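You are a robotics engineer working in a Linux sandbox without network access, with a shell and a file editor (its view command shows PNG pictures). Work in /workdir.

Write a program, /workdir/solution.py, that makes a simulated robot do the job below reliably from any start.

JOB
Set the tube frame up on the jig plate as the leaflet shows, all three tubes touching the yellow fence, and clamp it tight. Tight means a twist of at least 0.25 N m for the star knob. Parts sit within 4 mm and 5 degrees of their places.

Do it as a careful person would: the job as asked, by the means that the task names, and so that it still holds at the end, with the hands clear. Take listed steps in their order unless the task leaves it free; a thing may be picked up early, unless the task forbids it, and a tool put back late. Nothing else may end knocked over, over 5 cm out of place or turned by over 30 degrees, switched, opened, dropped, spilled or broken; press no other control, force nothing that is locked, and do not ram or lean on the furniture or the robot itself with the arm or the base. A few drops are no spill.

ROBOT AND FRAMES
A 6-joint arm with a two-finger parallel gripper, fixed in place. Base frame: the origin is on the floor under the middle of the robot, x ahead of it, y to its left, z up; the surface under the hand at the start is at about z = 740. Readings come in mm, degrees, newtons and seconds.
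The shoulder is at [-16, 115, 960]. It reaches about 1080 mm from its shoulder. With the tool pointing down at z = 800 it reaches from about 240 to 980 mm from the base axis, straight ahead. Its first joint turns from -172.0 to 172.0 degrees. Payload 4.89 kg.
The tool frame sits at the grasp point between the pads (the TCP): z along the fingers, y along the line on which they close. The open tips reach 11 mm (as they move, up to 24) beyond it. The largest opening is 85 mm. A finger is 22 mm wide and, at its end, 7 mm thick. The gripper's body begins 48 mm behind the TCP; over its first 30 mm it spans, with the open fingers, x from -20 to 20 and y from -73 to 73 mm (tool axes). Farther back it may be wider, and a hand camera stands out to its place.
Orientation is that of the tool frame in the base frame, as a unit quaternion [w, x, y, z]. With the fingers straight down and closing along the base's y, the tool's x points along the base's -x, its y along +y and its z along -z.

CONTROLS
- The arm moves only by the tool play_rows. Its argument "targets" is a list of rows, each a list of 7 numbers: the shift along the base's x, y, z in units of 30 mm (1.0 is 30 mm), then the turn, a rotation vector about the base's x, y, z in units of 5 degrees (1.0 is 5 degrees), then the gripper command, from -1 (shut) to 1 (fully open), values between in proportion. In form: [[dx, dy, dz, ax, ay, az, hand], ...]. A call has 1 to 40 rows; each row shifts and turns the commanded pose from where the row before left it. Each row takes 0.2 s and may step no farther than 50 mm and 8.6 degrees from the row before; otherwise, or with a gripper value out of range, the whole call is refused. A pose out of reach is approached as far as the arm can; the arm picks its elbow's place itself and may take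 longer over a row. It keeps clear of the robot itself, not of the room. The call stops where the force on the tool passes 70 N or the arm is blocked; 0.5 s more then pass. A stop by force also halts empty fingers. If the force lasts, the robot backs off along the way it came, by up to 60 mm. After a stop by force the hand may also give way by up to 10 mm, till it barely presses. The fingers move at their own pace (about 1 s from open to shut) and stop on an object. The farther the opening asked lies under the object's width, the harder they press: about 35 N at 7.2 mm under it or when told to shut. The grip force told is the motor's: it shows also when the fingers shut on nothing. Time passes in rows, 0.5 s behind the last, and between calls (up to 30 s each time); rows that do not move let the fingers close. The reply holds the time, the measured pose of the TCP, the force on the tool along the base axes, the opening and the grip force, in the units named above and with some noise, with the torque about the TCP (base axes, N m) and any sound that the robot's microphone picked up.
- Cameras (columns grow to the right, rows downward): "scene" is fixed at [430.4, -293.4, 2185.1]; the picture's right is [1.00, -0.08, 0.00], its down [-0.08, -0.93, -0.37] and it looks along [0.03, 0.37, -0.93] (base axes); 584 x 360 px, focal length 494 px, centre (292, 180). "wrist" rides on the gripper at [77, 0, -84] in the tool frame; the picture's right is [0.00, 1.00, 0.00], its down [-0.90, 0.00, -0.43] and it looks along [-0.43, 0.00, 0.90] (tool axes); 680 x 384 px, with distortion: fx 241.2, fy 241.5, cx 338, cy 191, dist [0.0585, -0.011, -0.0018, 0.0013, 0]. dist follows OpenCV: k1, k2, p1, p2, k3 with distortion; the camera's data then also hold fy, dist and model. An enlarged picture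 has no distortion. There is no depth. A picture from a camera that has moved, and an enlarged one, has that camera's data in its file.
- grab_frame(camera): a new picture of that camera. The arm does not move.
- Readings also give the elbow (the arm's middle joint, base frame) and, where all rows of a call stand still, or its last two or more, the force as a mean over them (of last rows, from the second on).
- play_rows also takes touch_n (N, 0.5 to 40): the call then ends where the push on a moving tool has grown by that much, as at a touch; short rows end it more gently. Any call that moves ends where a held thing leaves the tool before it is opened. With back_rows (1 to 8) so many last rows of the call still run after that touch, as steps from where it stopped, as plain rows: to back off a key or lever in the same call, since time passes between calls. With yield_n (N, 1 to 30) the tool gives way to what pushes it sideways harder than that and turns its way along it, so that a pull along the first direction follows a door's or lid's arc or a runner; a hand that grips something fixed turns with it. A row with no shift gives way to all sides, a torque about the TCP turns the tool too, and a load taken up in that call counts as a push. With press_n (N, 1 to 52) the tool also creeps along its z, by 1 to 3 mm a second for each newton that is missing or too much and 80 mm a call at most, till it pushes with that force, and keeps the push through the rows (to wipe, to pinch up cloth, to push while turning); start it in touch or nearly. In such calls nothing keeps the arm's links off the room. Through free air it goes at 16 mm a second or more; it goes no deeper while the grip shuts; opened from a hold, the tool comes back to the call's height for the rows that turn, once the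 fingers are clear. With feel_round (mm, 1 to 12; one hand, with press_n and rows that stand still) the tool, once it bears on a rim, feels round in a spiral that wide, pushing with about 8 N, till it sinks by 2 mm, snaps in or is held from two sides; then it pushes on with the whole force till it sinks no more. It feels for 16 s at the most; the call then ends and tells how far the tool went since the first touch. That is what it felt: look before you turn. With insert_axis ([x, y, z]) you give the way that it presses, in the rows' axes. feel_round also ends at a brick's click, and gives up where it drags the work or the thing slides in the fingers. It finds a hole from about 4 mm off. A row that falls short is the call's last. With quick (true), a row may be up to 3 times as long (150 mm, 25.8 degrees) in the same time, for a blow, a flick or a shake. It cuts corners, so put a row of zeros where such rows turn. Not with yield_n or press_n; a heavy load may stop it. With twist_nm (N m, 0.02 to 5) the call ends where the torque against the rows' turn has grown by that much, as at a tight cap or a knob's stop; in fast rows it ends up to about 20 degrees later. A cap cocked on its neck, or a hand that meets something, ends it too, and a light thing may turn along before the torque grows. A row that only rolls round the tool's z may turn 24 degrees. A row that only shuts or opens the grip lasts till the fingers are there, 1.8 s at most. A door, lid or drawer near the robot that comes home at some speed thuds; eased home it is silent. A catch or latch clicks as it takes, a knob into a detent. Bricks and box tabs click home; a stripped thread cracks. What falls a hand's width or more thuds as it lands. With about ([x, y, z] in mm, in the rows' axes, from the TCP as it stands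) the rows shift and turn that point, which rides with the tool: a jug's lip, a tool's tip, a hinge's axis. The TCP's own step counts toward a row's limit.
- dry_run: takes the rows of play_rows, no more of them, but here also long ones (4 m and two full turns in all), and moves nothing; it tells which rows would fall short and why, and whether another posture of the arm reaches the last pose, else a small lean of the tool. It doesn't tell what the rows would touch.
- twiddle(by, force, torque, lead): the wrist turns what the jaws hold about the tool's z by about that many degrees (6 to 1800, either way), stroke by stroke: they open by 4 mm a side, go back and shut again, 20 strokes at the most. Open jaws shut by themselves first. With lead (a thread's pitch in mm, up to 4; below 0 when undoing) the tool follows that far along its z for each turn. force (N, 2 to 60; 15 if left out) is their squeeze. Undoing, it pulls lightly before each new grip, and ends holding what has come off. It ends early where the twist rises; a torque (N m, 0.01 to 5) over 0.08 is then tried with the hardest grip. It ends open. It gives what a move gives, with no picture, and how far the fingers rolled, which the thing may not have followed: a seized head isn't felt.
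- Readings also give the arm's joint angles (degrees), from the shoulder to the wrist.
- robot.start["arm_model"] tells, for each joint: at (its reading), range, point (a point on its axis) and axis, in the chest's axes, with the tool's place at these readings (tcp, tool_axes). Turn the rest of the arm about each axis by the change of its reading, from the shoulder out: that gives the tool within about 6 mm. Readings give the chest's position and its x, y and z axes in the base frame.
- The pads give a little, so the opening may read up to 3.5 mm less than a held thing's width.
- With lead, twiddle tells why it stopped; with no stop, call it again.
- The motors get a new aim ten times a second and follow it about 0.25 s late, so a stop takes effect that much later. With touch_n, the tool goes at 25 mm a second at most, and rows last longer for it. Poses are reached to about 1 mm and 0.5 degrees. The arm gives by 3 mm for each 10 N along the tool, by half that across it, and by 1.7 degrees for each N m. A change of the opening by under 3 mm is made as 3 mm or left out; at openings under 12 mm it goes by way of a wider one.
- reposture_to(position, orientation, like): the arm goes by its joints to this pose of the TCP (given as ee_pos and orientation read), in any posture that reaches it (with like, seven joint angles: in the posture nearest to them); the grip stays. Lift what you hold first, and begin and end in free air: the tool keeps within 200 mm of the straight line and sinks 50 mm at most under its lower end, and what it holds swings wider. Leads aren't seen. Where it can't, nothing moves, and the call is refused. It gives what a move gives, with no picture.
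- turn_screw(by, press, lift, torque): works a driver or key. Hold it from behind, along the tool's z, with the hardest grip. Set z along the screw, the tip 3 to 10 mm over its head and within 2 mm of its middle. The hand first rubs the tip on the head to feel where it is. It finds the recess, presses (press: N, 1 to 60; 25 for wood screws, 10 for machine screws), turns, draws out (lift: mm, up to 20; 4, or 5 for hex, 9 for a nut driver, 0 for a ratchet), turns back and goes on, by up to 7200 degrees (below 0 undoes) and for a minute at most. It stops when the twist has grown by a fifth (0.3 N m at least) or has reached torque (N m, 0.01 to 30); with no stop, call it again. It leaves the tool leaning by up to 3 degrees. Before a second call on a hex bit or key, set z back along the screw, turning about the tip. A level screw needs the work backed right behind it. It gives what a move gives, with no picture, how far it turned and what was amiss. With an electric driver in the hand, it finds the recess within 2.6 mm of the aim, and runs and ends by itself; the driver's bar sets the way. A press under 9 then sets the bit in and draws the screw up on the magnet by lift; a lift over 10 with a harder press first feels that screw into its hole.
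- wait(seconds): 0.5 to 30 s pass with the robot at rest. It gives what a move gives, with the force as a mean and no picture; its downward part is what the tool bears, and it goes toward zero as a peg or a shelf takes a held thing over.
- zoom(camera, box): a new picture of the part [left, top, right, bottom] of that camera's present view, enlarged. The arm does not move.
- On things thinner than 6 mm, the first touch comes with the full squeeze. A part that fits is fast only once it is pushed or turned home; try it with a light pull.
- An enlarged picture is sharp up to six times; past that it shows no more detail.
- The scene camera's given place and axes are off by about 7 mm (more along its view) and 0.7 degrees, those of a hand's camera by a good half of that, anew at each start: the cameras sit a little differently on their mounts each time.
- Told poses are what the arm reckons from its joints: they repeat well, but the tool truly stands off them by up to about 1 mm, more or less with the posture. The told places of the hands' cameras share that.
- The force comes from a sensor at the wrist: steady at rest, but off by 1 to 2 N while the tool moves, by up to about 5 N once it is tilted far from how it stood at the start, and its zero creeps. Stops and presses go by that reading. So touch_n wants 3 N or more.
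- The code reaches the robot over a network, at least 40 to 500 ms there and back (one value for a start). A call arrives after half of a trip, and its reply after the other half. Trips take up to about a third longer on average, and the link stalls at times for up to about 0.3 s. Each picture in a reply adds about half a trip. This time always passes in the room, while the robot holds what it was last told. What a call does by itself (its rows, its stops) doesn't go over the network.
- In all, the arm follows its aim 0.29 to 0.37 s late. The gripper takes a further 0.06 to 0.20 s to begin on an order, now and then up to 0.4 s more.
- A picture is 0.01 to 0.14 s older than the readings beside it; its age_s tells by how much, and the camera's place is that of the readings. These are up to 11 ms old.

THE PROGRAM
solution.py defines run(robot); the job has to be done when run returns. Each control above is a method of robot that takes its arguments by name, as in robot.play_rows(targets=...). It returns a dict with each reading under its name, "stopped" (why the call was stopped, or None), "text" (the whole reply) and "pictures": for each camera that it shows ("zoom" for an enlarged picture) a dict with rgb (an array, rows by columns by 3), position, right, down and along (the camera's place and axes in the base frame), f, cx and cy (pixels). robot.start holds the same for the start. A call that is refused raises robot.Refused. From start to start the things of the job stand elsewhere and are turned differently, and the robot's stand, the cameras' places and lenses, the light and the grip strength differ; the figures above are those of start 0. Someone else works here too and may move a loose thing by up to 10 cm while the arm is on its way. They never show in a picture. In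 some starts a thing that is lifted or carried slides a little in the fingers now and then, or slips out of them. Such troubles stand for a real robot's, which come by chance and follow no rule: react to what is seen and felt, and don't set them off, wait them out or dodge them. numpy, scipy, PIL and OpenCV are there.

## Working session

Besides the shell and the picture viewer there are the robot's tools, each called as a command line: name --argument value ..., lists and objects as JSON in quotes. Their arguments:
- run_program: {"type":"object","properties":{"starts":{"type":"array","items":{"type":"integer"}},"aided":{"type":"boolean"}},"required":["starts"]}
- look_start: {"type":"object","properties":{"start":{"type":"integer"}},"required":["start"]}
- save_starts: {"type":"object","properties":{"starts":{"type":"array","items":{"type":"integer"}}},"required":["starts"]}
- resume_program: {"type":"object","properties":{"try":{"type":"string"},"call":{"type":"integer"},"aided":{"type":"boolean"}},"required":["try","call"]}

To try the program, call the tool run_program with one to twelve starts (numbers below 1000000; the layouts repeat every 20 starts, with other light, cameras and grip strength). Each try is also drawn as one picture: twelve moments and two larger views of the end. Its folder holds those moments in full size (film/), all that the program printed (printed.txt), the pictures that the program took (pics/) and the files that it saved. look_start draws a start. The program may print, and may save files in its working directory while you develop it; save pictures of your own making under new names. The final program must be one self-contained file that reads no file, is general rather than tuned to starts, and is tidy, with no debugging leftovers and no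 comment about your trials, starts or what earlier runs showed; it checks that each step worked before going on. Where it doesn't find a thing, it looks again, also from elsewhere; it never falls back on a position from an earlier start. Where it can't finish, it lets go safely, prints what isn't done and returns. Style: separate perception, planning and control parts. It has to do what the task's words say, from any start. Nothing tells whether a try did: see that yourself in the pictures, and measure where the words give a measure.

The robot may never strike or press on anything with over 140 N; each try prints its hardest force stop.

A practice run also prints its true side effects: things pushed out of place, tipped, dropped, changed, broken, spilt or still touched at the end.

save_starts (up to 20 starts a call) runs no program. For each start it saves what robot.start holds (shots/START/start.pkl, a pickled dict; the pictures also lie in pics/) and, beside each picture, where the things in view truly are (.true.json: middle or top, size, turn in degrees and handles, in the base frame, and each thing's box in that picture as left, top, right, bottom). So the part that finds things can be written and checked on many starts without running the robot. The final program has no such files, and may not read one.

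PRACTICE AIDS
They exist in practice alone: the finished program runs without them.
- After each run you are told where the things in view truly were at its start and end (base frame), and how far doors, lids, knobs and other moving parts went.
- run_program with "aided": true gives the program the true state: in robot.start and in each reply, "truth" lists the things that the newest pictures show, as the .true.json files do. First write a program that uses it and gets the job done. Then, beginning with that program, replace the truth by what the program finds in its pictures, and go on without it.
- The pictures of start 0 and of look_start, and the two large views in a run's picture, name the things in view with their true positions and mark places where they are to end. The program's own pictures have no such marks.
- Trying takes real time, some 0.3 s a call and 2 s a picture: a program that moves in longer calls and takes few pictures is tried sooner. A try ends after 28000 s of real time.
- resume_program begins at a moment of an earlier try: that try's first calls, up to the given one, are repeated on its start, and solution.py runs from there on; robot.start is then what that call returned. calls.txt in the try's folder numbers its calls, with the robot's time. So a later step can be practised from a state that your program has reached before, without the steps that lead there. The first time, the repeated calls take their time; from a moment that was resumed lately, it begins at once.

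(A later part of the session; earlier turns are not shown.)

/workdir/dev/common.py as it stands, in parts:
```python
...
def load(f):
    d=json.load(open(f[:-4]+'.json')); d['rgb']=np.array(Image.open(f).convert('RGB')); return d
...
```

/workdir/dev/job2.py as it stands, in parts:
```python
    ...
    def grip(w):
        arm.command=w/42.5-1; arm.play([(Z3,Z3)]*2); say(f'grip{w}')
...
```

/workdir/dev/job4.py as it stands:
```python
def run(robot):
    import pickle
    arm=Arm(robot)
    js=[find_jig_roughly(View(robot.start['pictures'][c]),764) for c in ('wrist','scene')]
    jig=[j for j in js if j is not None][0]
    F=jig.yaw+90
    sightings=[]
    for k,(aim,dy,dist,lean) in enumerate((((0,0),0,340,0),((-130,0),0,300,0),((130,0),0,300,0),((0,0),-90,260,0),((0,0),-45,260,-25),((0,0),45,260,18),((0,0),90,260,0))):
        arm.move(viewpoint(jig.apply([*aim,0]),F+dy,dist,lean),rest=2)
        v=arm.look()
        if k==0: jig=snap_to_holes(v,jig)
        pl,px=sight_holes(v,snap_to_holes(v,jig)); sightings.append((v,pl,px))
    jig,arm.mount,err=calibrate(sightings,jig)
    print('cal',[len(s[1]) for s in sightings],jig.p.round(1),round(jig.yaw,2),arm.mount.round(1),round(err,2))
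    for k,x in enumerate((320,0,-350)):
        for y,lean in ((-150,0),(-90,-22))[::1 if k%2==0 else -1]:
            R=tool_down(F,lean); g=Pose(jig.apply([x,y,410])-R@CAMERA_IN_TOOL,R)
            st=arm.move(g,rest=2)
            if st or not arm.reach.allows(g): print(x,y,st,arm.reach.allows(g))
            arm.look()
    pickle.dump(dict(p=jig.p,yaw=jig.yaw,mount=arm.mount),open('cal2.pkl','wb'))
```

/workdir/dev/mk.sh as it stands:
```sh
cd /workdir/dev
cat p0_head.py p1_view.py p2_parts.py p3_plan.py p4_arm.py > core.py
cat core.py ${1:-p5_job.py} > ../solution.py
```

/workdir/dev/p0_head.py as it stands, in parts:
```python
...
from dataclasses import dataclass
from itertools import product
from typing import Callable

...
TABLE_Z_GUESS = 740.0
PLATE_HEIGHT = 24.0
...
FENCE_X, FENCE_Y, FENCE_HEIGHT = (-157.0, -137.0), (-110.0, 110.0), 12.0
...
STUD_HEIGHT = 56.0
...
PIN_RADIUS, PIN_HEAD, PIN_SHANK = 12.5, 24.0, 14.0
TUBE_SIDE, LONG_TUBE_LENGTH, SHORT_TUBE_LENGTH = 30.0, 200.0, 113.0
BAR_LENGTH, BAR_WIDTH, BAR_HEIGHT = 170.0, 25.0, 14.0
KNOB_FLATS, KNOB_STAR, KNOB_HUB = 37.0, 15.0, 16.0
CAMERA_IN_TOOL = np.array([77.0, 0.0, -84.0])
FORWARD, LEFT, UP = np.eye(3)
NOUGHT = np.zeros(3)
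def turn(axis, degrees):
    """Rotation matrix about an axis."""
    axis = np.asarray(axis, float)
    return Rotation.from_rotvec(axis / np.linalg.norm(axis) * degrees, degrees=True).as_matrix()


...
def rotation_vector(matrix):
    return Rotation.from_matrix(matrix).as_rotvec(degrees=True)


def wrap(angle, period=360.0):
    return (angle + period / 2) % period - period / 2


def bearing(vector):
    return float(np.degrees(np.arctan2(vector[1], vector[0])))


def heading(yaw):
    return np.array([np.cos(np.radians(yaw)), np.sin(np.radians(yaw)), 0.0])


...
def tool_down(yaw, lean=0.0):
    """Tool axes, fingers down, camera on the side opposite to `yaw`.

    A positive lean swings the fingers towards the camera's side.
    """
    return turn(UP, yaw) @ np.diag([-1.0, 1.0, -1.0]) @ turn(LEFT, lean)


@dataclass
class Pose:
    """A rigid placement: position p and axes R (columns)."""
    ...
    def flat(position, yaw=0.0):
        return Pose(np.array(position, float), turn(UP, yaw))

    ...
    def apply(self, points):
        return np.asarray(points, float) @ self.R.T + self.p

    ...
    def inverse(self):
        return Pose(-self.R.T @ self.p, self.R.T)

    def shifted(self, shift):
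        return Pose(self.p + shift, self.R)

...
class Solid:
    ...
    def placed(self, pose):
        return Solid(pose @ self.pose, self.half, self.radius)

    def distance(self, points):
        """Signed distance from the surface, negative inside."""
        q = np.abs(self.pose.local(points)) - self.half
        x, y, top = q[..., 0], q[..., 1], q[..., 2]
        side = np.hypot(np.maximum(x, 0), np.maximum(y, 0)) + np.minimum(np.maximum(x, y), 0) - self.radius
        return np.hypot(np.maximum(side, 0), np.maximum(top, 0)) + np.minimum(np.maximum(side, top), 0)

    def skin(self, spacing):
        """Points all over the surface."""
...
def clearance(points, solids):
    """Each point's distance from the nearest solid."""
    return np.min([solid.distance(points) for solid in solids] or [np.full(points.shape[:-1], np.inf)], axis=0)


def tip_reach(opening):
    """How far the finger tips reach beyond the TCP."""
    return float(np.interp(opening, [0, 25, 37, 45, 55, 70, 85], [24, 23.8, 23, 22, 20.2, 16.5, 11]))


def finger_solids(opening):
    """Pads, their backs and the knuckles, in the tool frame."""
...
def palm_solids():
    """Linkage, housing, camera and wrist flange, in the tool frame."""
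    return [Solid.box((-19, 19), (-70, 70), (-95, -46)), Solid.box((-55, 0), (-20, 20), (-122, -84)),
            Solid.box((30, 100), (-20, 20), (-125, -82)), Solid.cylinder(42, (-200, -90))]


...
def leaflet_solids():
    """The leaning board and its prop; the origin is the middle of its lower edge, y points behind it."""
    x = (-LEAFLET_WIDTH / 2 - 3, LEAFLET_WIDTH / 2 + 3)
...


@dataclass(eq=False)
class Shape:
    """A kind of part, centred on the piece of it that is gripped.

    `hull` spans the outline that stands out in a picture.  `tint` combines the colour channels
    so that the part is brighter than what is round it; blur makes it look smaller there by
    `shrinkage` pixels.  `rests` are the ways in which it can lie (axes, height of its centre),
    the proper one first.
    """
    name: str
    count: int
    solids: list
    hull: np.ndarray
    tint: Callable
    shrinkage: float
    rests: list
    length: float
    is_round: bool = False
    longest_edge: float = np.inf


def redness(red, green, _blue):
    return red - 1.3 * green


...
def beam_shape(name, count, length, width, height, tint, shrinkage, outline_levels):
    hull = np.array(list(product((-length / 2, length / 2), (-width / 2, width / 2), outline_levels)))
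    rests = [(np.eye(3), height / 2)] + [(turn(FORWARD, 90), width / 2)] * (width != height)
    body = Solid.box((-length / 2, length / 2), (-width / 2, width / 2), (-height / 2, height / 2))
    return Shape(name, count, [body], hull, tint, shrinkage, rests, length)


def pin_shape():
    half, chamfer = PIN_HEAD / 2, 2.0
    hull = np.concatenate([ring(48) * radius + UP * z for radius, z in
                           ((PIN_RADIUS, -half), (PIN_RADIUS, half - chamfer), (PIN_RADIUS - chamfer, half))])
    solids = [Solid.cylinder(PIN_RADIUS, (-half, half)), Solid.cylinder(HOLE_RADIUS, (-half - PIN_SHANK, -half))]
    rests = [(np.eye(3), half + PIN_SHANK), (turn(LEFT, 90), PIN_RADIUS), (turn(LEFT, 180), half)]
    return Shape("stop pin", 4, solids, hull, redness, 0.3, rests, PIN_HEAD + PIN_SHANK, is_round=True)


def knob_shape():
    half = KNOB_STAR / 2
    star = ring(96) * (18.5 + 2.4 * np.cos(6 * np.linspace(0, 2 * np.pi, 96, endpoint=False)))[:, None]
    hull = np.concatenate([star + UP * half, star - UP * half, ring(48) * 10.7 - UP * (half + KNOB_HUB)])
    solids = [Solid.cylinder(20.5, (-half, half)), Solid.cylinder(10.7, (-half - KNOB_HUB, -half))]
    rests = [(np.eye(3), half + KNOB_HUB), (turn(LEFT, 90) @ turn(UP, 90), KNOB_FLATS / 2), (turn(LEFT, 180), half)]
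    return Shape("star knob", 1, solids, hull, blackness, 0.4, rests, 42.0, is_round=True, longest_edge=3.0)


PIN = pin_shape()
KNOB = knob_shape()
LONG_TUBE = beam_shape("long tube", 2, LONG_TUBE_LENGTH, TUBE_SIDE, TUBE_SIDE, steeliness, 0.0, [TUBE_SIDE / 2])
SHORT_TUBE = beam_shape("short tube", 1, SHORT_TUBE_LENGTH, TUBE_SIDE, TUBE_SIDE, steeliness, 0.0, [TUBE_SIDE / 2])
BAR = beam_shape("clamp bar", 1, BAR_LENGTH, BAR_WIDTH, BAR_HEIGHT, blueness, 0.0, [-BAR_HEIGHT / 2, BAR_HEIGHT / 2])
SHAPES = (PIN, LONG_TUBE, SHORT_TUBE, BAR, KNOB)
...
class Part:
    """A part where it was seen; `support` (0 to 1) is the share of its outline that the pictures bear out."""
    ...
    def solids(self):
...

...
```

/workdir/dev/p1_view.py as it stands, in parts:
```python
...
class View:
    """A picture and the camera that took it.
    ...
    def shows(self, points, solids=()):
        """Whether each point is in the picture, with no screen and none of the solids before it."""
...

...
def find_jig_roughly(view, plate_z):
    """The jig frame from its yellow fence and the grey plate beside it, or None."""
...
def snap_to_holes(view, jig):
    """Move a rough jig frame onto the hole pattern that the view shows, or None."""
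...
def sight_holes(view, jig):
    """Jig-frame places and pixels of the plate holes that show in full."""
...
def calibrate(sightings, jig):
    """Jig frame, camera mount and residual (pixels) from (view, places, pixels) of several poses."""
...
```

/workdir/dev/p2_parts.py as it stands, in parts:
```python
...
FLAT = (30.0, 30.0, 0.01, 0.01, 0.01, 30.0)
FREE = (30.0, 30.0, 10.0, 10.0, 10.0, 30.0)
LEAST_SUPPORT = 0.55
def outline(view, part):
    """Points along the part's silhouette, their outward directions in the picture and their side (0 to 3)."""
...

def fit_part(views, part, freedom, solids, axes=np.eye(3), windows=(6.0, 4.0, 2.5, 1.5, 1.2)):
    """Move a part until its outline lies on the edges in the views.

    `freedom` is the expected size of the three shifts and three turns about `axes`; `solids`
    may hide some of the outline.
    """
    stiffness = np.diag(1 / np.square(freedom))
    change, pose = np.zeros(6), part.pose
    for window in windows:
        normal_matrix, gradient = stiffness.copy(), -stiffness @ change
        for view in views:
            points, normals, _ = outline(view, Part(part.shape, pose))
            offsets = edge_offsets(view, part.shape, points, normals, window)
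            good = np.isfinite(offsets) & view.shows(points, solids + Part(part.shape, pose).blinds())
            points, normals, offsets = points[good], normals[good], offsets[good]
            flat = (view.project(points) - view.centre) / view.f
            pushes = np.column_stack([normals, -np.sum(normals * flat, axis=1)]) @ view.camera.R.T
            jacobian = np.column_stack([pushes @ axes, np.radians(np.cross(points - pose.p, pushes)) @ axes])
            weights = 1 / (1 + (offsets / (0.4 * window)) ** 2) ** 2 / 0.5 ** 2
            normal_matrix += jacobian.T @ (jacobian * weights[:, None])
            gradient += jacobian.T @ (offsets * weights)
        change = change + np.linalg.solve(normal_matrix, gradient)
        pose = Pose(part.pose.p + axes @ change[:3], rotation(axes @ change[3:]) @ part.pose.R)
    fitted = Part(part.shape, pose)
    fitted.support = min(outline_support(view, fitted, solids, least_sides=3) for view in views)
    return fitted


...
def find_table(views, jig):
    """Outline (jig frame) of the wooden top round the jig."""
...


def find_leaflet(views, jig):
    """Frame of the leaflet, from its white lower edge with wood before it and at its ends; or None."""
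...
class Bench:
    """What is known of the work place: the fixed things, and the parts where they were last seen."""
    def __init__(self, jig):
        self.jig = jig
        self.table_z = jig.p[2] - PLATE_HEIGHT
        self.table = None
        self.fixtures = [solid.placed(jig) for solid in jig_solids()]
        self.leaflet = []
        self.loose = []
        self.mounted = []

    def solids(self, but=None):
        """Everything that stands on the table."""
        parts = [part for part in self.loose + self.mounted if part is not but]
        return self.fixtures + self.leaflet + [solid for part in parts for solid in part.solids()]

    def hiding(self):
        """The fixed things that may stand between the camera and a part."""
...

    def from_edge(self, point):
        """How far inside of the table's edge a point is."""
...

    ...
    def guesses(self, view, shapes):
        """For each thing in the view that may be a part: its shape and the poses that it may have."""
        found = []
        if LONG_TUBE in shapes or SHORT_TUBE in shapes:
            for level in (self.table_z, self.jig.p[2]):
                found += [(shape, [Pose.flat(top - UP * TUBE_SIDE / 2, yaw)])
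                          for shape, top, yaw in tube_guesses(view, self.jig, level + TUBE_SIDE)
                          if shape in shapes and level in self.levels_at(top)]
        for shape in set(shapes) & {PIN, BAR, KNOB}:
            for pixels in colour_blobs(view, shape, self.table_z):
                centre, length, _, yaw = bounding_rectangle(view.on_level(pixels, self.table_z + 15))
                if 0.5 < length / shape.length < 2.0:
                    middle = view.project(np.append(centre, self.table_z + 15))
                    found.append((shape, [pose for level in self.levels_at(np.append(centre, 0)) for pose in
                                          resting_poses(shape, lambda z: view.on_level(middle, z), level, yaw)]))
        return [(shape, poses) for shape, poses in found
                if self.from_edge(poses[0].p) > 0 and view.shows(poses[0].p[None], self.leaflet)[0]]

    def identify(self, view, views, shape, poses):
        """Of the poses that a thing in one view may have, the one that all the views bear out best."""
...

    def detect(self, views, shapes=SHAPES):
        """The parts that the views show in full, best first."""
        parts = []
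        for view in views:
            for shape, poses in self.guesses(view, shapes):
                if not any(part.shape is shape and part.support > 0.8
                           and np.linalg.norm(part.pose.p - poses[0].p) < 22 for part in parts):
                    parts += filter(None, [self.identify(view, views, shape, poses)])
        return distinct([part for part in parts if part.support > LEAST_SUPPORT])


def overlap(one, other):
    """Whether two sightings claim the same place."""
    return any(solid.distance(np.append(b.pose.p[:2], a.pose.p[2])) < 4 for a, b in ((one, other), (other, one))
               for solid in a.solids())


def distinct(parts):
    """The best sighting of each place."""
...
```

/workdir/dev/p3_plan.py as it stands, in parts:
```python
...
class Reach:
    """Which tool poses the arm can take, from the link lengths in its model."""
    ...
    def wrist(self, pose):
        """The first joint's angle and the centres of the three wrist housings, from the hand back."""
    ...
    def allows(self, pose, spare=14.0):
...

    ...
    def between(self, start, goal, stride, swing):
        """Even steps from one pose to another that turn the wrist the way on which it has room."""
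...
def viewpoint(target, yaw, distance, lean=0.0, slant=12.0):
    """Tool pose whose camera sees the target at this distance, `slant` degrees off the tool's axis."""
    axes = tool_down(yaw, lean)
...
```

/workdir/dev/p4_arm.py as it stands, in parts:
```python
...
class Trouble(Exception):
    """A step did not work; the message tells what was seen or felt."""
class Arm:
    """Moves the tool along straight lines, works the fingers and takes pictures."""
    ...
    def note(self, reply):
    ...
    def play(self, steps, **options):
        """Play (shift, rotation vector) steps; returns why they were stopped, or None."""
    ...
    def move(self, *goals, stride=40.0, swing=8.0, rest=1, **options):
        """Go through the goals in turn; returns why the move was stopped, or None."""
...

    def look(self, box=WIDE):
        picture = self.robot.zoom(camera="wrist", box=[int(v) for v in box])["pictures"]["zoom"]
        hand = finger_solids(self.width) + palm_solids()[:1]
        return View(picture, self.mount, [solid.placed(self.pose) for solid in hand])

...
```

View /workdir/v.png

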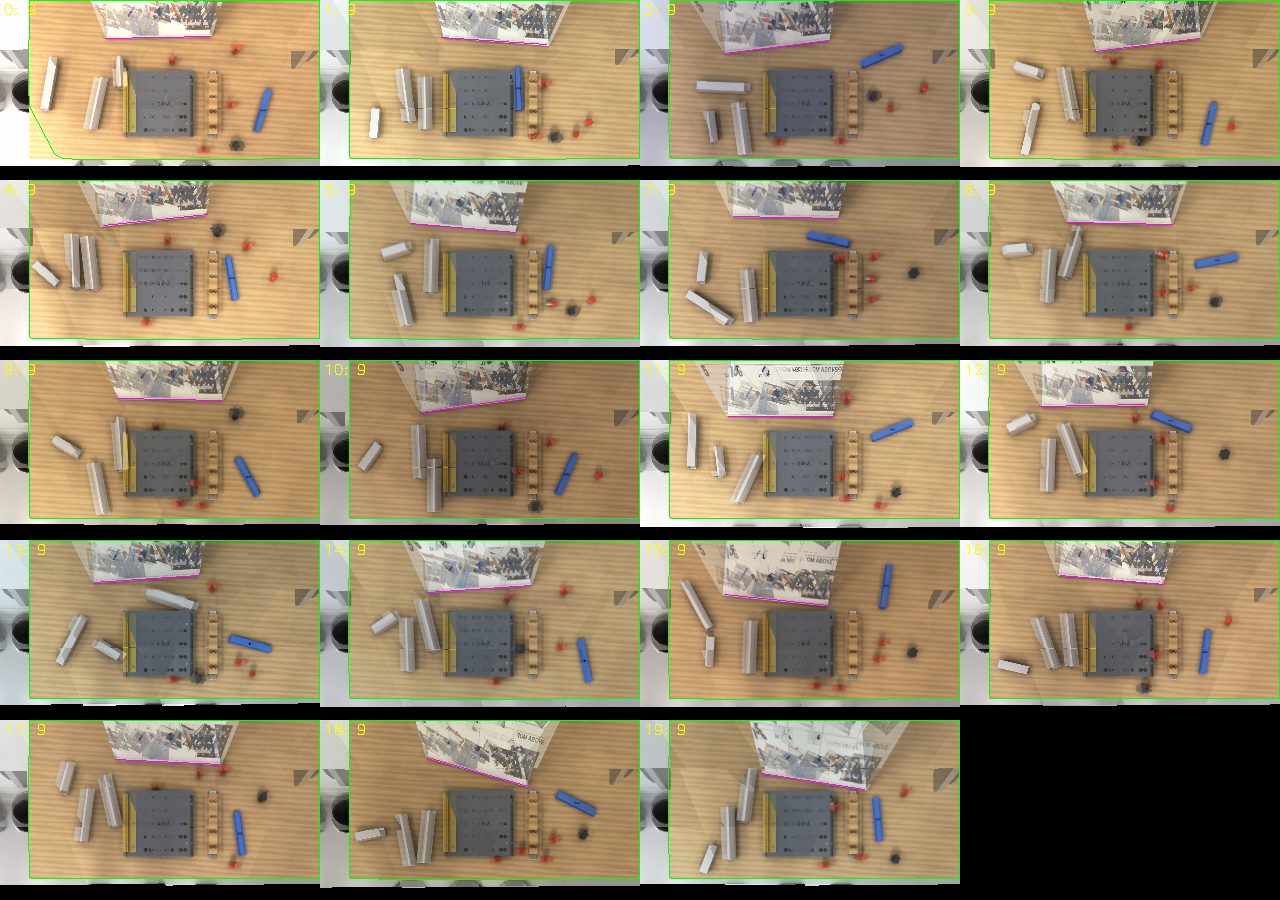

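```bash
cd /workdir/dev && export OMP_NUM_THREADS=1 OPENBLAS_NUM_THREADS=1 && python3 - <<'E'
s=open('p0_head.py').read()
s=s.replace("from itertools import product\n","from functools import lru_cache\nfrom itertools import product\n")
s=s.replace("    length: float\n    is_round","    size: tuple\n    is_round")
s=s.replace('''    longest_edge: float = np.inf
''','''    longest_edge: float = np.inf

    @property
    def length(self):
        return max(self.size)
''')
s=s.replace("tint, shrinkage, rests, length)","tint, shrinkage, rests, (length, width, height))")
s=s.replace("rests, PIN_HEAD + PIN_SHANK, is_round=True)","rests, (2 * PIN_RADIUS, 2 * PIN_RADIUS, PIN_HEAD), True)")
s=s.replace("rests, 42.0, is_round=True, longest_edge=3.0)","rests, (42.0, KNOB_FLATS, KNOB_STAR), True, 3.0)")
s=s.replace('''    the proper one first.
''','''    the proper one first.  `size` is that of the gripped piece.
''')
s+='''
@dataclass(eq=False)
class Step:
    """One part of the leaflet and its place in the jig frame."""
    shape: Shape
    place: Pose


TUBE_Y = 100 - PIN_RADIUS - TUBE_SIDE / 2
STEPS = ([Step(PIN, Pose.flat([x, y, PIN_HEAD / 2])) for y in (100, -100) for x in (-75, 25)]
         + [Step(LONG_TUBE, Pose.flat([FENCE_X[1] + LONG_TUBE_LENGTH / 2, y, TUBE_SIDE / 2])) for y in (TUBE_Y, -TUBE_Y)]
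         + [Step(SHORT_TUBE, Pose.flat([FENCE_X[1] + TUBE_SIDE / 2, 0, TUBE_SIDE / 2], 90)),
            Step(BAR, Pose.flat([0, 0, TUBE_SIDE + BAR_HEIGHT / 2], 90)),
            Step(KNOB, Pose.flat([0, 0, TUBE_SIDE + BAR_HEIGHT + KNOB_HUB + KNOB_STAR / 2]))])

'''
s=s.replace("\n\n\n\n@dataclass(eq=False)\nclass Step","\n\n\n@dataclass(eq=False)\nclass Step")
open('p0_head.py','w').write(s)

s=open('p2_parts.py').read()
s=s.replace("if 0.5 < length / shape.length < 2.0:","if 0.5 < length / shape.length < 2.4:")
s=s.replace("self.from_edge(poses[0].p) > 0 and","self.from_edge(poses[0].p) > -60 and")
s=s.replace("        self.mounted = []\n","        self.mounted = {}\n")
s=s.replace("for part in self.loose + self.mounted if","for part in self.loose + list(self.mounted.values()) if")
old=s[s.index('    def detect(self'):s.index('def overlap')]
new='''    def detect(self, views, witnesses=()):
        """The loose parts that the views show in full; further views may bear witness."""
        shapes = {step.shape for step in STEPS if step not in self.mounted}
        parts = []
        for view in views:
            for shape, poses in self.guesses(view, shapes):
                if not any(part.shape is shape and part.support > 0.8 and distance(part.pose, poses[0]) < 22
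                           for part in parts + list(self.mounted.values())):
                    parts += filter(None, [self.identify(view, [*views, *witnesses], shape, poses)])
        return distinct([part for part in parts if part.support > LEAST_SUPPORT])

    def is_gone(self, part, view):
        """Whether the view shows the part's place, and the part is not there."""
        return (view.shows(outline(view, part)[0], self.solids(but=part)).mean() > 0.9
                and fit_part([view], part, FLAT, self.hiding(), windows=(3.0, 1.5)).support < 0.25)

    def update(self, views, witnesses=()):
        """Bring the loose parts up to date; returns those that the views show."""
        seen = self.detect(views, witnesses)
        self.loose = seen + [part for part in self.loose if not any(overlap(part, new) for new in seen)
                             and not any(self.is_gone(part, view) for view in views)]
        return seen


'''
s=s.replace(old,new)
open('p2_parts.py','w').write(s)
s=open('p0_head.py').read()
s=s.replace('''@dataclass
class Solid:''','''def distance(one, other):
    return float(np.linalg.norm(one.p - other.p))


def angle_between(one, other):
    """The angle between two unit vectors."""
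    return float(np.degrees(np.arccos(np.clip(one @ other, -1, 1))))


@dataclass
class Solid:''')
open('p0_head.py','w').write(s)
E
cat > p3b_plan.py <<'E'
# ======================================================================================
# Planning: grips, places and ways
# ======================================================================================

PALM_POINTS = np.concatenate([solid.skin(14.0) for solid in palm_solids()])
WRIST_RADIUS = 70.0
LEAST_GAP = 1.4
RELEASE = 8.0
LARGEST_OFFSET = {LONG_TUBE: 75, SHORT_TUBE: 45, BAR: 30}


@lru_cache(maxsize=None)
def finger_points(opening, spacing=4.0):
    return np.concatenate([solid.skin(spacing) for solid in finger_solids(opening)])


@lru_cache(maxsize=None)
def part_points(shape):
    return np.concatenate([solid.skin(7.0) for solid in shape.solids])


@dataclass
class Transfer:
    """Take a part with the tool at `pick`, its fingers `opening` apart, and bring it to `goal`."""
    part: Part
    pick: Pose
    opening: float
    goal: Pose
    cost: float


@dataclass
class Shove:
    """Push a part along the table: the shut fingers go down at `start` and move by `shift`."""
    part: Part
    start: Pose
    shift: np.ndarray


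def stands(part):
    return abs(part.pose.R[2, 2]) > 0.7


def grip_width(part):
    """The part's width between the pads."""
    length, width, height = part.shape.size
    return width if stands(part) else length if part.shape.is_round else height


def grips(part):
    """(cost, tool pose) of the ways to take a part between the pads, cheapest first."""
    shape, pose = part.shape, part.pose
    half = (shape.size[2] if stands(part) else shape.size[1]) / 2
    depths = np.arange(half - 2.5, 7.9 - half, -3.0)
    leans = (0, -12, 12, -24, 24, -36, 45, -45)
    if shape.is_round and stands(part):
        axis, offsets = NOUGHT, (0,)
        yaws = pose.yaw + np.arange(0, 360, 60 if shape is KNOB else 15)
    else:
        axis = pose.R[:, 2 if shape.is_round else 0]
        yaws = bearing(axis) + np.array([0, 180])
        if shape.is_round:
            depths, offsets, leans = depths[depths > 5], (0, 2, 4), (0, 45, -45, 52, 38)
        else:
            offsets = np.arange(-LARGEST_OFFSET[shape], LARGEST_OFFSET[shape] + 1, 7.5)
    found = []
    for yaw, lean, depth, offset in product(yaws, leans, depths, offsets):
        axes = tool_down(yaw, lean)
        bite = (depth - 11 * abs(axes[2, 0])) / -axes[2, 2]
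        tool = Pose(pose.p + axis * offset + axes[:, 2] * (bite - tip_reach(grip_width(part))), axes)
        near_end_hidden = offset * (axis @ axes[:, 0]) < 0 and not shape.is_round
        found.append((0.12 * (depths[0] - depth) + 0.08 * abs(lean) + 0.04 * abs(offset) + 0.3 * near_end_hidden, tool))
    return sorted(found, key=lambda grip: grip[0])


def equivalents(shape, pose):
    """The poses that differ from this one only by the part's own symmetry."""
    return [Pose(pose.p, pose.R @ turn(UP, angle)) for angle in range(0, 360, 15 if shape.is_round else 180)]


class Planner:
    """Chooses tool poses that the arm can take and at which the hand touches nothing."""

    def __init__(self, bench, reach):
        self.bench, self.reach = bench, reach

    def room(self, tool, opening, but=None, load=None, spacing=4.0):
        """The least gap between the hand, with its load, and the things on the table."""
        near = [solid for solid in self.bench.solids(but) if solid.distance(tool.p) < 240]
        points = tool.apply(finger_points(round(opening), spacing))
        if load:
            points = np.concatenate([points, (tool @ load.pose).apply(part_points(load.shape))])
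        palm = tool.apply(PALM_POINTS)
        if min(points[:, 2].min(), palm[:, 2].min() - 8) < self.bench.table_z + LEAST_GAP:
            return -1.0
        return min(clearance(points, near).min(), clearance(palm, near).min() - 8,
                   clearance(self.reach.wrist(tool)[1], self.bench.leaflet).min() - WRIST_RADIUS)

    def strain(self, tool):
        """A cost for turning the wrist far from the middle of its range."""
        return abs(self.reach.yaw(tool) - self.reach.wrist(tool)[0]) / 180

    def reaches(self, tool):
        return self.reach.allows(tool) and self.reach.allows(tool.shifted(UP * 40), spare=6.0)

    def best_opening(self, part, tool):
        """(the gap on either side of the fingers, their opening) for going down round a part."""
        width = grip_width(part)
        if self.room(tool, width, but=part) < LEAST_GAP:
            return -1.0, width
        return max((min(self.room(tool, width + extra, but=part), extra / 2), width + extra) for extra in (16, 11, 7))

    def best_goal(self, part, held, goals):
        """(cost, goal) for setting down a part whose pose in the tool is `held`, or None."""
        tools = [(goal @ held.inverse(), goal) for goal in goals]
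        options = [(self.strain(tool) + 3 * (1 + tool.R[2, 2]), tool, goal) for tool, goal in tools
                   if tool.R[2, 2] < -0.6 and abs(tool.R[2, 1]) < 0.2]
        best = None
        for cost, tool, goal in sorted(options, key=lambda option: option[0]):
            if best and cost + 1.0 >= best[0]:
                break
            if self.reaches(tool):
                gap = self.room(tool, grip_width(part) + RELEASE, but=part)
                cost += max(1.0, 0.4 * (5 - gap))
                if gap > LEAST_GAP and not (best and best[0] < cost):
                    best = cost, goal
        return best

    def transfer(self, part, goals, upright=False):
        """The best way to bring a part to one of the goals, or None; `upright` keeps the tool from leaning."""
        best = None
        for cost, tool in grips(part):
            if best and cost + 1.0 >= best.cost:
                break
            cost += self.strain(tool)
            if (best and cost + 1.0 >= best.cost) or (upright and tool.R[2, 2] > -0.999) or not self.reaches(tool):
                continue
            gap, opening = self.best_opening(part, tool)
            goal = gap > LEAST_GAP and self.best_goal(part, tool.inverse() @ part.pose, goals)
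            if goal:
                cost += goal[0] + 0.5 * max(0.0, 6 - gap)
                if not best or cost < best.cost:
                    best = Transfer(part, tool, opening, goal[1], cost)
        return best

    def mounting(self, part, step):
        """The best way to bring a part straight to its place, or None."""
        return self.transfer(part, equivalents(part.shape, self.bench.jig @ step.place), upright=part.shape is KNOB)

    def mountable_from(self, part, pose, step):
        """Whether the part could be brought to its place if it lay at this pose."""
        actual, part.pose = part.pose, pose
        possible = self.mounting(part, step) is not None
        part.pose = actual
        return possible

    def lies_free(self, part, pose, gap):
        points = pose.apply(part_points(part.shape))
        return (clearance(points, self.bench.solids(but=part)).min() > gap
                and min(self.bench.from_edge(point) for point in pose.apply(part.shape.hull[::3])) > 2 * gap)

    def free_places(self, part, rest):
        """Poses on open table, near to the part, in which it rests in the given way."""
        jig, (axes, height) = self.bench.jig, rest
        spots = jig.apply([[x, y, height - PLATE_HEIGHT] for x in range(-440, 441, 40) for y in range(-140, 141, 40)])
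        spots = spots[clearance(spots, self.bench.solids(but=part)) > 55]
        places = []
        for spot in sorted(spots, key=lambda spot: np.linalg.norm(spot - part.pose.p)):
            if self.reach.allows(Pose(spot + UP * 100, tool_down(bearing(spot))), spare=40.0):
                poses = [Pose(spot, turn(UP, jig.yaw + yaw) @ axes) for yaw in range(0, 360, 45)]
                places += [pose for pose in poses if self.lies_free(part, pose, 28)]
            if len(places) >= 16:
                break
        return places

    def relocation(self, part, step):
        """A way to set the part down where, or turned so that, it is easier to take; or None."""
        rests = part.shape.rests
        now = int(np.argmin([abs(axes[2, 2] - part.pose.R[2, 2]) for axes, _ in rests]))
        for rank in range(now + 1):
            places = self.free_places(part, rests[rank])
            if rank == now:
                places = [pose for pose in places if self.mountable_from(part, pose, step)]
            plan = self.transfer(part, [goal for pose in places for goal in equivalents(part.shape, pose)])
            if plan:
                return plan
        return None

    def shove(self, part, step):
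        """A way to push a tube or the bar lengthwise to where it can be taken; or None."""
        if part.shape.is_round:
            return None
        for length, sign in product(range(30, 260, 20), (1, -1)):
            way = sign * heading(part.pose.yaw)
            tips = np.append((part.pose.p - way * (part.shape.length / 2 + 11 + 6))[:2], self.bench.table_z + 3)
            lane = [part.pose.shifted(way * gone) for gone in np.linspace(0, length, 8)]
            if not all(self.lies_free(part, pose, 2.0) for pose in lane) or not self.mountable_from(part, lane[-1], step):
                continue
            for yaw in sorted((bearing(way), bearing(-way)), key=lambda yaw: self.strain(Pose(tips, tool_down(yaw)))):
                start = Pose(tips + UP * tip_reach(0), tool_down(yaw))
                tools = [start.shifted(way * gone) for gone in np.linspace(0, length + 6, 8)]
                if all(self.reaches(tool) and self.room(tool, 0, but=part) > LEAST_GAP for tool in tools):
                    return Shove(part, start, way * (length + 6))
        return None

    def vantages(self, target, distance):
        """Two tool poses from which the camera looks at the target along different lines."""
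        outward = self.reach.wrist(Pose(target, tool_down(0)))[0]
        options = []
        for yaw, lean, slant in product((0, 45, -45, 90, -90), (0, -15, 15, -30, -45), (10, 18)):
            tool = viewpoint(target, outward + yaw, distance, lean, slant)
            eye = tool.apply(CAMERA_IN_TOOL)
            sight = (eye - target) / distance
            if self.reach.allows(tool) and clearance(np.linspace(target, eye, 20), self.bench.leaflet).min() > 12:
                options.append((angle_between(sight, UP) + abs(yaw) / 9 + abs(lean) / 5, sight, tool))
        chosen = []
        for _, sight, tool in sorted(options, key=lambda option: option[0]):
            if all(angle_between(sight, other) > 22 for other, _ in chosen) and self.room(tool, 85, spacing=12.0) > 20:
                chosen.append((sight, tool))
                if len(chosen) == 2:
                    break
        return [tool for _, tool in chosen[::-1]]

    def raised(self, tool, z):
        """The pose at the height z at least, drawn towards the arm's base if it is out of reach there."""
        tool = tool.shifted(UP * max(0.0, z - tool.p[2]))
        inward = heading(bearing(self.reach.shoulder - tool.p))
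        return next((pose for pose in (tool.shifted(inward * back) for back in range(0, 200, 5))
                     if self.reach.allows(pose, spare=6.0)), tool)

    def route(self, start, goal, opening, load=None):
        """The lowest way between two poses in free air that keeps clear of everything."""
        hub = self.bench.jig.apply([0, -90, 0])
        margin = min(12.0, *(self.room(end, opening, load=load, spacing=12.0) - 1.5 for end in (start, goal)))
        way = []
        for height in (70, 100, 130, 170, 230, 330):
            z = self.bench.jig.p[2] + height
            first, last = self.raised(start, z), self.raised(goal, z)
            turning = [Pose(np.append(hub[:2], max(first.p[2], last.p[2])), end.R) for end in (start, goal)]
            for way in ([first, last, goal], [first, *turning, last, goal]):
                poses = [pose for a, b in zip([start] + way, way) for pose in self.reach.between(a, b, 15.0, 8.0)[1:]]
                if all(self.reach.allows(pose, spare=4.0)
                       and self.room(pose, opening, load=load, spacing=12.0) > margin for pose in poses):
                    return way
        return way


E
sed -i 's/p3_plan.py p4_arm.py/p3_plan.py p3b_plan.py p4_arm.py/' mk.sh; sh mk.sh job4.py
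cat > t12.py <<'E'
from data import *
import sys,time
for s in map(int,sys.argv[1:]):
    b=pickle.load(open(f'bench{s}.pkl','rb')); b.mounted={}
    for p in b.loose: p.shape=[x for x in SHAPES if x.name==p.shape.name][0]
    st=pickle.load(open(f'/workdir/shots/{s}/start.pkl','rb')); P=Planner(b,Reach(st)); out=[]; t0=time.time()
    for step in STEPS:
        c=[p for p in b.loose if p.shape is step.shape]
        pl=[(P.mounting(p,step),p) for p in c]; ok=[x for x in pl if x[0]]
        if ok:
            t,p=min(ok,key=lambda x:x[0].cost); H=t.pick.inverse()@p.pose
            lean=np.degrees(np.arcsin(t.pick.R[2,0]))
            out.append(f"{p.shape.name[:2]}{t.cost:.1f}"+(f"L{lean:.0f}" if abs(lean)>1 else '')+(f"x{H.p[0]:.0f}" if abs(H.p[0])>3 else '')+(f"o{t.opening-grip_width(p):.0f}" if t.opening-grip_width(p)<16 else ''))
        else:
            p=c[0]; r=P.relocation(p,step); sv=None if r else P.shove(p,step)
            out.append(p.shape.name[:2]+(':RELOC' if r else f':SHOVE{np.linalg.norm(sv.shift):.0f}' if sv else ':NONE'))
        if len(P.vantages(p.pose.p,200 if p.shape.is_round else 280))<2: out[-1]+='!V'
        b.loose.remove(p); b.mounted[step]=Part(p.shape,b.jig@step.place)
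    print(s,f'{time.time()-t0:.0f}s',*out,flush=True)
E
python3 t12.py 0 1 2 3 4 5 7 8 9 > o1.txt 2>&1 & python3 t12.py 10 11 12 13 14 15 16 17 18 19 > o2.txt 2>&1; wait; cat o1.txt o2.txt
```

```text
0 1s st1.1 st1.0 st1.0 st1.1 lo1.4 lo1.4 sh3.8x22 cl1.4 st1.2
1 5s st1.1 st1.0 st1.6o11 st2.5 lo1.4 lo1.4 sh2.6 cl:SHOVE56 st1.1
2 1s st1.0 st1.0 st1.1 st1.1 lo1.4 lo1.8 sh2.6 cl1.3 st1.0
3 2s st1.0 st1.0 st1.0 st1.0 lo1.5 lo1.7 sh2.7 cl1.2 st:RELOC
4 1s st1.0 st1.1 st1.1 st1.1 lo1.4 lo1.4 sh2.7 cl1.5 st1.1
5 3s st1.0 st1.1 st2.1L-12 st5.5L38 lo1.4 lo1.4 sh2.9 cl1.7o11 st1.1
7 3s st1.0 st1.1 st1.3 st5.6L38 lo1.5 lo1.7 sh2.6 cl1.5 st1.0
8 7s st1.0 st1.1 st1.3 st:RELOC lo1.5 lo1.5 sh2.9 cl1.3 st1.1
9 4s st1.0 st1.1 st1.1 st2.6 lo1.5 lo4.5x67 sh2.7 cl1.4 st1.1
10 2s st1.1 st1.0 st1.3 st1.3 lo1.5 lo1.5 sh2.8 cl1.2 st1.1
11 2s st1.1 st1.0 st1.3 st2.3L12 lo1.6 lo1.6 sh2.5 cl1.3 st1.0
12 4s st1.0 st1.4 st2.6 st5.8L-45 lo1.4 lo1.5 sh2.9 cl1.9x-7 st1.2
13 4s st1.0 st1.0 st1.0 st2.6 lo1.7 lo2.4x-7 sh2.8 cl1.4 st1.4
14 1s st1.0 st1.0 st1.2 st3.2L-24 lo1.5 lo1.5 sh2.9 cl1.4 st1.4
15 1s st1.0 st1.0 st1.1 st1.1 lo1.5 lo1.5 sh2.6 cl1.2 st1.2
16 4s st1.0 st1.1 st2.1L-12 st2.6 lo1.5 lo1.5 sh2.8 cl1.3 st1.2
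17 2s st1.0 st1.0 st1.0 st2.3o7 lo1.5 lo1.5 sh2.6 cl1.4 st1.1
18 4s st1.0 st1.1 st1.1 st2.6 lo1.4 lo1.4 sh3.0 cl1.5 st1.1
19 4s st1.0 st1.1 st1.4 st2.6 lo1.4 lo1.4 sh2.7 cl1.4 st1.1
```

```bash
cd /workdir/dev && export OMP_NUM_THREADS=1 OPENBLAS_NUM_THREADS=1 && python3 - <<'E'
s=open('p4_arm.py').read()
s=s.replace('''    def look(self, box=WIDE):''','''    def go(self, *goals, **options):
        """A move through free air."""
        stopped = self.move(*goals, **options)
        if stopped:
            raise Trouble(f"a move was cut short ({stopped})")

    def settle(self, goal):
        """Go to a pose, and make up for what is missed."""
        for _ in range(3):
            self.go(goal, stride=20.0)
            if distance(self.pose, goal) < 0.2 and np.linalg.norm(rotation_vector(goal.R @ self.pose.R.T)) < 0.1:
                break

    def feel(self, shift, force=5.0):
        """Move slowly until something is touched; returns whether it was."""
        stopped = self.move(self.pose.shifted(shift), stride=3.0, rest=0, touch_n=force)
        if stopped and "force" not in stopped:
            raise Trouble(f"a move was cut short ({stopped})")
        return bool(stopped)

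    def feel_round(self, radius, force):
        """Press down and circle until what is held drops into its hole."""
        self.play([(NOUGHT, NOUGHT)] * 2, press_n=force, feel_round=radius, insert_axis=[0, 0, -1])

    def set_opening(self, opening):
        self.opening = float(np.clip(opening, 0, self.FULL_OPENING))
        self.play([(NOUGHT, NOUGHT)] * 2)

    def twiddle(self, **options):
        self.note(self.robot.twiddle(**options))
        self.opening = self.width
        return self.reply

    def look(self, box=WIDE):''')
open('p4_arm.py','w').write(s)
E
cat > p5_job.py <<'E'
# ======================================================================================
# The job
# ======================================================================================

CALIBRATION_VIEWS = (((0, 0), 0, 340, 0), ((-130, 0), 0, 300, 0), ((130, 0), 0, 300, 0), ((0, 0), -90, 260, 0),
                     ((0, 0), -45, 260, -25), ((0, 0), 45, 260, 18), ((0, 0), 90, 260, 0))
SURVEY_VIEWS = ((320, -150, 0), (320, -90, -22), (0, -90, -22), (0, -150, 0), (-350, -150, 0), (-350, -90, -22))
SURVEY_HEIGHT = 410.0
IN_HAND = (10.0, 0.3, 2.0, 0.3, 5.0, 0.5)


class Job:
    def __init__(self, robot):
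        self.robot = robot
        self.arm = Arm(robot)
        self.bench = self.planner = self.held = None

    def say(self, *what):
        print(f"[{self.arm.reply['clock']:.0f}]", *what)

    def where(self, pose):
        local = self.bench.jig.inverse() @ pose
        return f"{local.p.round(1)} yaw {local.yaw:.1f} tilt {angle_between(local.R[:, 2], UP):.1f}"

    # ---- finding the way about

    def find_jig(self):
        arm = self.arm
        arm.go(arm.pose.shifted(UP * max(0.0, 1060 - arm.pose.p[2])))
        for picture in self.robot.start["pictures"].values():
            jig = find_jig_roughly(View(picture), TABLE_Z_GUESS + PLATE_HEIGHT)
            if jig:
                arm.go(viewpoint(jig.p, jig.yaw + 90, 340), rest=2)
                view = arm.look()
                jig = find_jig_roughly(view, jig.p[2])
                jig = jig and snap_to_holes(view, jig)
                if jig:
                    return jig
        raise Trouble("the jig plate is not to be seen")

    def measure_jig(self):
        arm, jig, sightings = self.arm, self.find_jig(), []
        for aim, yaw, away, lean in CALIBRATION_VIEWS:
            arm.go(viewpoint(jig.apply([*aim, 0]), jig.yaw + 90 + yaw, away, lean), rest=2)
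            view = arm.look()
            seen = snap_to_holes(view, jig)
            if seen:
                sightings.append((view, *sight_holes(view, seen)))
        jig, arm.mount, error = calibrate(sightings, jig)
        self.say("jig", jig.p.round(1), round(jig.yaw, 2), len(sightings), round(error, 2))
        self.bench = Bench(jig)
        self.planner = Planner(self.bench, arm.reach)

    def survey(self):
        bench, views = self.bench, []
        for x, y, lean in SURVEY_VIEWS:
            axes = tool_down(bench.jig.yaw + 90, lean)
            self.travel(Pose(bench.jig.apply([x, y, SURVEY_HEIGHT]) - axes @ CAMERA_IN_TOOL, axes), Arm.FULL_OPENING)
            views.append(self.arm.look())
        if bench.table is None:
            bench.table = find_table(views, bench.jig)
            leaflet = find_leaflet(views, bench.jig)
            bench.leaflet = [solid.placed(leaflet) for solid in leaflet_solids()] if leaflet else []
        bench.loose = bench.detect(views)
        self.say("survey", [(p.shape.name[:2], round(p.support, 2)) for p in bench.loose])

    def travel(self, goal, opening=None):
        arm = self.arm
        if opening is not None:
            arm.opening = opening
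        arm.go(*self.planner.route(arm.pose, goal, max(arm.width, arm.opening), self.held), rest=2)

    def inspect(self, part):
        """Look at a part from near by; returns it as it lies now, or None."""
        views = []
        for tool in self.planner.vantages(part.pose.p, 170 + part.shape.length / 2):
            self.travel(tool, Arm.FULL_OPENING)
            views.append(self.arm.look())
        seen = [other for other in self.bench.update(views[-1:], views[:-1]) if other.shape is part.shape]
        if part in self.bench.loose:
            self.bench.loose.remove(part)
        nearest = min(seen, key=lambda other: distance(other.pose, part.pose), default=None)
        if not nearest or distance(nearest.pose, part.pose) > 25:
            return None
        exact = fit_part(views, nearest, FREE, self.bench.hiding(), windows=(3.0, 2.0, 1.5))
        self.say("inspect", part.shape.name, self.where(nearest.pose), round(nearest.support, 2), "free", self.where(exact.pose), round(exact.support, 2))
        if exact.support > nearest.support - 0.1 and distance(exact.pose, nearest.pose) > 2.5:
            nearest.pose = exact.pose
        return nearest

    def confirm(self, part):
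        """Check in a new picture that a part has stayed where it was; returns by how much it is off."""
        seen = fit_part([self.arm.look()], part, FLAT, self.bench.solids(but=part), windows=(4.0, 2.5, 1.5), least_sides=2)
        self.say("confirm", (seen.pose.p - part.pose.p).round(1), round(wrap(seen.pose.yaw - part.pose.yaw), 1), round(seen.support, 2))
        if seen.support < 0.35:
            raise Trouble(f"the {part.shape.name} is no longer where it was")
        return seen.pose.p - part.pose.p

    def see_held(self):
        """Measure how the part sits between the fingers."""
        arm, held = self.arm, self.held
        if arm.width < held.shape.size[1] / 3:
            raise Trouble(f"the {held.shape.name} has left the fingers")
        seen = fit_part([arm.look()], Part(held.shape, arm.pose @ held.pose), IN_HAND, [], arm.pose.R, least_sides=2)
        pose = arm.pose.inverse() @ seen.pose
        self.say("held", (pose.p - held.pose.p).round(1), rotation_vector(pose.R @ held.pose.R.T).round(1), round(seen.support, 2), arm.width)
        if seen.support > 0.35:
            held.pose = pose

    # ---- taking and setting down

    def take(self, plan):
        arm, part = self.arm, plan.part
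        self.travel(plan.pick.shifted(UP * 40), plan.opening)
        shift = self.confirm(part) if part.shape.is_round else self.confirm(part) * 0
        part.pose, pick = part.pose.shifted(shift), plan.pick.shifted(shift)
        arm.settle(pick.shifted(UP * 32))
        if arm.feel(pick.p - arm.pose.p, 6.0):
            raise Trouble(f"the fingers met something on their way down to the {part.shape.name}")
        self.confirm(part)
        arm.set_opening(0)
        self.say("shut", arm.width, arm.reply["gripper_force"])
        if abs(arm.width - grip_width(part)) > 4:
            raise Trouble(f"the fingers shut to {arm.width:.0f} mm on the {part.shape.name}")
        self.held = Part(part.shape, squared(part.shape, arm.pose.inverse() @ part.pose))
        self.bench.loose.remove(part)
        arm.go(arm.pose.shifted(UP * 40), stride=15.0)
        self.see_held()

    def tool_for(self, goal):
        return goal @ self.held.pose.inverse()

    def hold_at(self, goal):
        """Bring the held part over a pose, look at it, and put it there."""
        self.travel(self.tool_for(goal).shifted(UP * 25))
        self.arm.go(self.tool_for(goal).shifted(UP * 6), stride=10.0, rest=2)
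        self.see_held()
        self.arm.settle(self.tool_for(goal))

    def height_over(self, goal):
        return (self.arm.pose @ self.held.pose).p[2] - goal.p[2]

    def lower(self, goal, search=False):
        """Lower the held part until it bears on something, which has to be at the goal's height."""
        arm = self.arm
        touched = arm.feel(-UP * (self.height_over(goal) + 4))
        self.say("lowered", touched, round(self.height_over(goal), 1), arm.force)
        if search and self.height_over(goal) > 2.5:
            arm.feel_round(3.0, 10.0)
            self.say("felt round", round(self.height_over(goal), 1), arm.force, arm.reply["text"][:400])
        if self.height_over(goal) > 2.5:
            raise Trouble(f"the {self.held.shape.name} stops {self.height_over(goal):.0f} mm over its place")

    def let_go(self):
        """Open the fingers and rise; returns the part as it was left."""
        arm, part = self.arm, Part(self.held.shape, self.arm.pose @ self.held.pose, 1.0)
        arm.set_opening(arm.width + RELEASE)
        self.held = None
        arm.go(arm.pose.shifted(UP * 40), stride=15.0)
        self.say("left", self.where(part.pose))
        return part

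    def relocate(self, plan):
        self.take(plan)
        self.hold_at(plan.goal.shifted(UP * 6))
        self.lower(plan.goal)
        self.bench.loose.append(self.let_go())

    def shove(self, plan):
        arm = self.arm
        self.travel(plan.start.shifted(UP * 45), 0.0)
        if arm.feel(plan.start.p - arm.pose.p, 6.0) or arm.feel(plan.shift, 12.0):
            raise Trouble(f"the fingers met something while pushing the {plan.part.shape.name}")
        back = plan.shift / np.linalg.norm(plan.shift) * -4
        arm.go(arm.pose.shifted(back), arm.pose.shifted(back + UP * 45), stride=15.0)
        plan.part.pose = plan.part.pose.shifted(plan.shift + 1.5 * back)

    # ---- the leaflet's steps

    def seat_pin(self, goal):
        self.hold_at(goal.shifted(UP * (PIN_SHANK + 4)))
        self.lower(goal, search=True)
        return self.let_go()

    def seat_tube(self, goal):
        arm, jig = self.arm, self.bench.jig
        to_fence, to_pins = -jig.R[:, 0], jig.R[:, 1] * np.sign(jig.local(goal.p)[1])
        if self.held.shape is LONG_TUBE:
            self.hold_at(goal.shifted(UP * 28 - 6 * to_fence - 4 * to_pins))
            self.lower(goal)
            arm.go(arm.pose.shifted(UP * 0.5))
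            self.say("pins", arm.feel(8 * to_pins, 7.0), self.where(arm.pose @ self.held.pose), arm.force)
        else:
            self.hold_at(goal.shifted(UP * (TUBE_SIDE + 4) - 4 * to_fence))
            self.lower(goal, search=True)
            arm.go(arm.pose.shifted(UP * 0.5))
        self.say("fence", arm.feel(14 * to_fence, 7.0), self.where(arm.pose @ self.held.pose), arm.force)
        return self.let_go()

    def seat_bar(self, goal):
        self.hold_at(goal.shifted(UP * (STUD_HEIGHT - TUBE_SIDE + 4)))
        self.lower(goal, search=True)
        return self.let_go()

    def seat_knob(self, goal):
        arm = self.arm
        self.hold_at(goal.shifted(UP * (STUD_HEIGHT - TUBE_SIDE - BAR_HEIGHT + 4)))
        self.say("stud", arm.feel(-UP * 12), self.height_over(goal), arm.force)
        for _ in range(4):
            reply = arm.twiddle(by=1080, force=15, torque=0.5, lead=1.5)
            self.say(self.height_over(goal), {k: v for k, v in reply.items() if k not in ("pictures", "text")}, reply["text"])
            if reply["stopped"]:
                break
        return self.let_go()

    def do(self, step):
        bench, planner = self.bench, self.planner
        if not any(part.shape is step.shape for part in bench.loose):
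            self.survey()
        parts = [part for part in bench.loose if part.shape is step.shape]
        if not parts:
            raise Trouble(f"no {step.shape.name} is to be seen")
        plans = [plan for plan in (planner.mounting(part, step) for part in parts) if plan]
        part = self.inspect(min(plans, key=lambda plan: plan.cost).part if plans else parts[0])
        if not part:
            raise Trouble(f"the {step.shape.name} is no longer where it was")
        plan = planner.mounting(part, step)
        if plan:
            self.take(plan)
            seat = {PIN: self.seat_pin, BAR: self.seat_bar, KNOB: self.seat_knob}.get(step.shape, self.seat_tube)
            bench.mounted[step] = seat(plan.goal)
        elif plan := planner.relocation(part, step):
            self.relocate(plan)
        elif plan := planner.shove(part, step):
            self.shove(plan)
        else:
            raise Trouble(f"there is no room to take the {step.shape.name}")

    def recover(self):
        arm = self.arm
        if self.held:
            self.bench.loose.append(self.let_go())
        else:
            arm.set_opening(max(arm.width + 5, arm.opening))
            arm.move(arm.pose.shifted(UP * 45), stride=15.0)

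    def overview(self):
        jig = self.bench.jig
        self.travel(viewpoint(jig.apply([-30, 0, 20]), jig.yaw + 90, 260, 0, 10), Arm.FULL_OPENING)
        return self.arm.look()

    def run(self):
        self.measure_jig()
        self.survey()
        troubles = 0
        for _ in range(24):
            todo = [step for step in STEPS if step not in self.bench.mounted]
            if not todo or troubles > 5:
                break
            try:
                self.do(todo[0])
                self.overview()
            except Trouble as trouble:
                self.say("TROUBLE", trouble)
                troubles += 1
                self.recover()


def run(robot):
    import pickle
    job = Job(robot)
    try:
        job.run()
    finally:
        pickle.dump(dict(p=job.bench.jig.p, yaw=job.bench.jig.yaw, mount=job.arm.mount), open("cal2.pkl", "wb"))
E
python3 - <<'E'
s=open('/workdir/dev/p2_parts.py').read()
s=s.replace("windows=(6.0, 4.0, 2.5, 1.5, 1.2)):","windows=(6.0, 4.0, 2.5, 1.5, 1.2), least_sides=3):").replace("solids, least_sides=3) for view in views)","solids, least_sides) for view in views)")
open('/workdir/dev/p2_parts.py','w').write(s)
s=open('/workdir/dev/p3b_plan.py').read()
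s=s.replace('''def equivalents(''','''def squared(shape, held):
    """A pose in the tool frame as the shutting pads leave it: centred, and flat against them."""
    axis = held.R[:, 2 if shape.is_round else 0]
    R = Rotation.align_vectors([axis * [1, 0, 1]], [axis])[0].as_matrix() @ held.R
    return Pose(held.p * [1, 0, 1], R)


def equivalents(''')
open('/workdir/dev/p3b_plan.py','w').write(s)
E
sh mk.sh; cd ..; python3 -c "import solution"; grep -n "clock" runs/012_start20/calls.txt | head -2; python3 -c "
import pickle; s=pickle.load(open('/workdir/shots/0/start.pkl','rb')); print(s.keys())"
```

```text
dict_keys(['stopped', 'text', 'clock', 'ee_pos', 'orientation', 'ft_force', 'torque', 'width', 'gripper_force', 'joint angles', 'elbow', 'chest position', 'chest axes', 'pictures', 'arm_model'])
```

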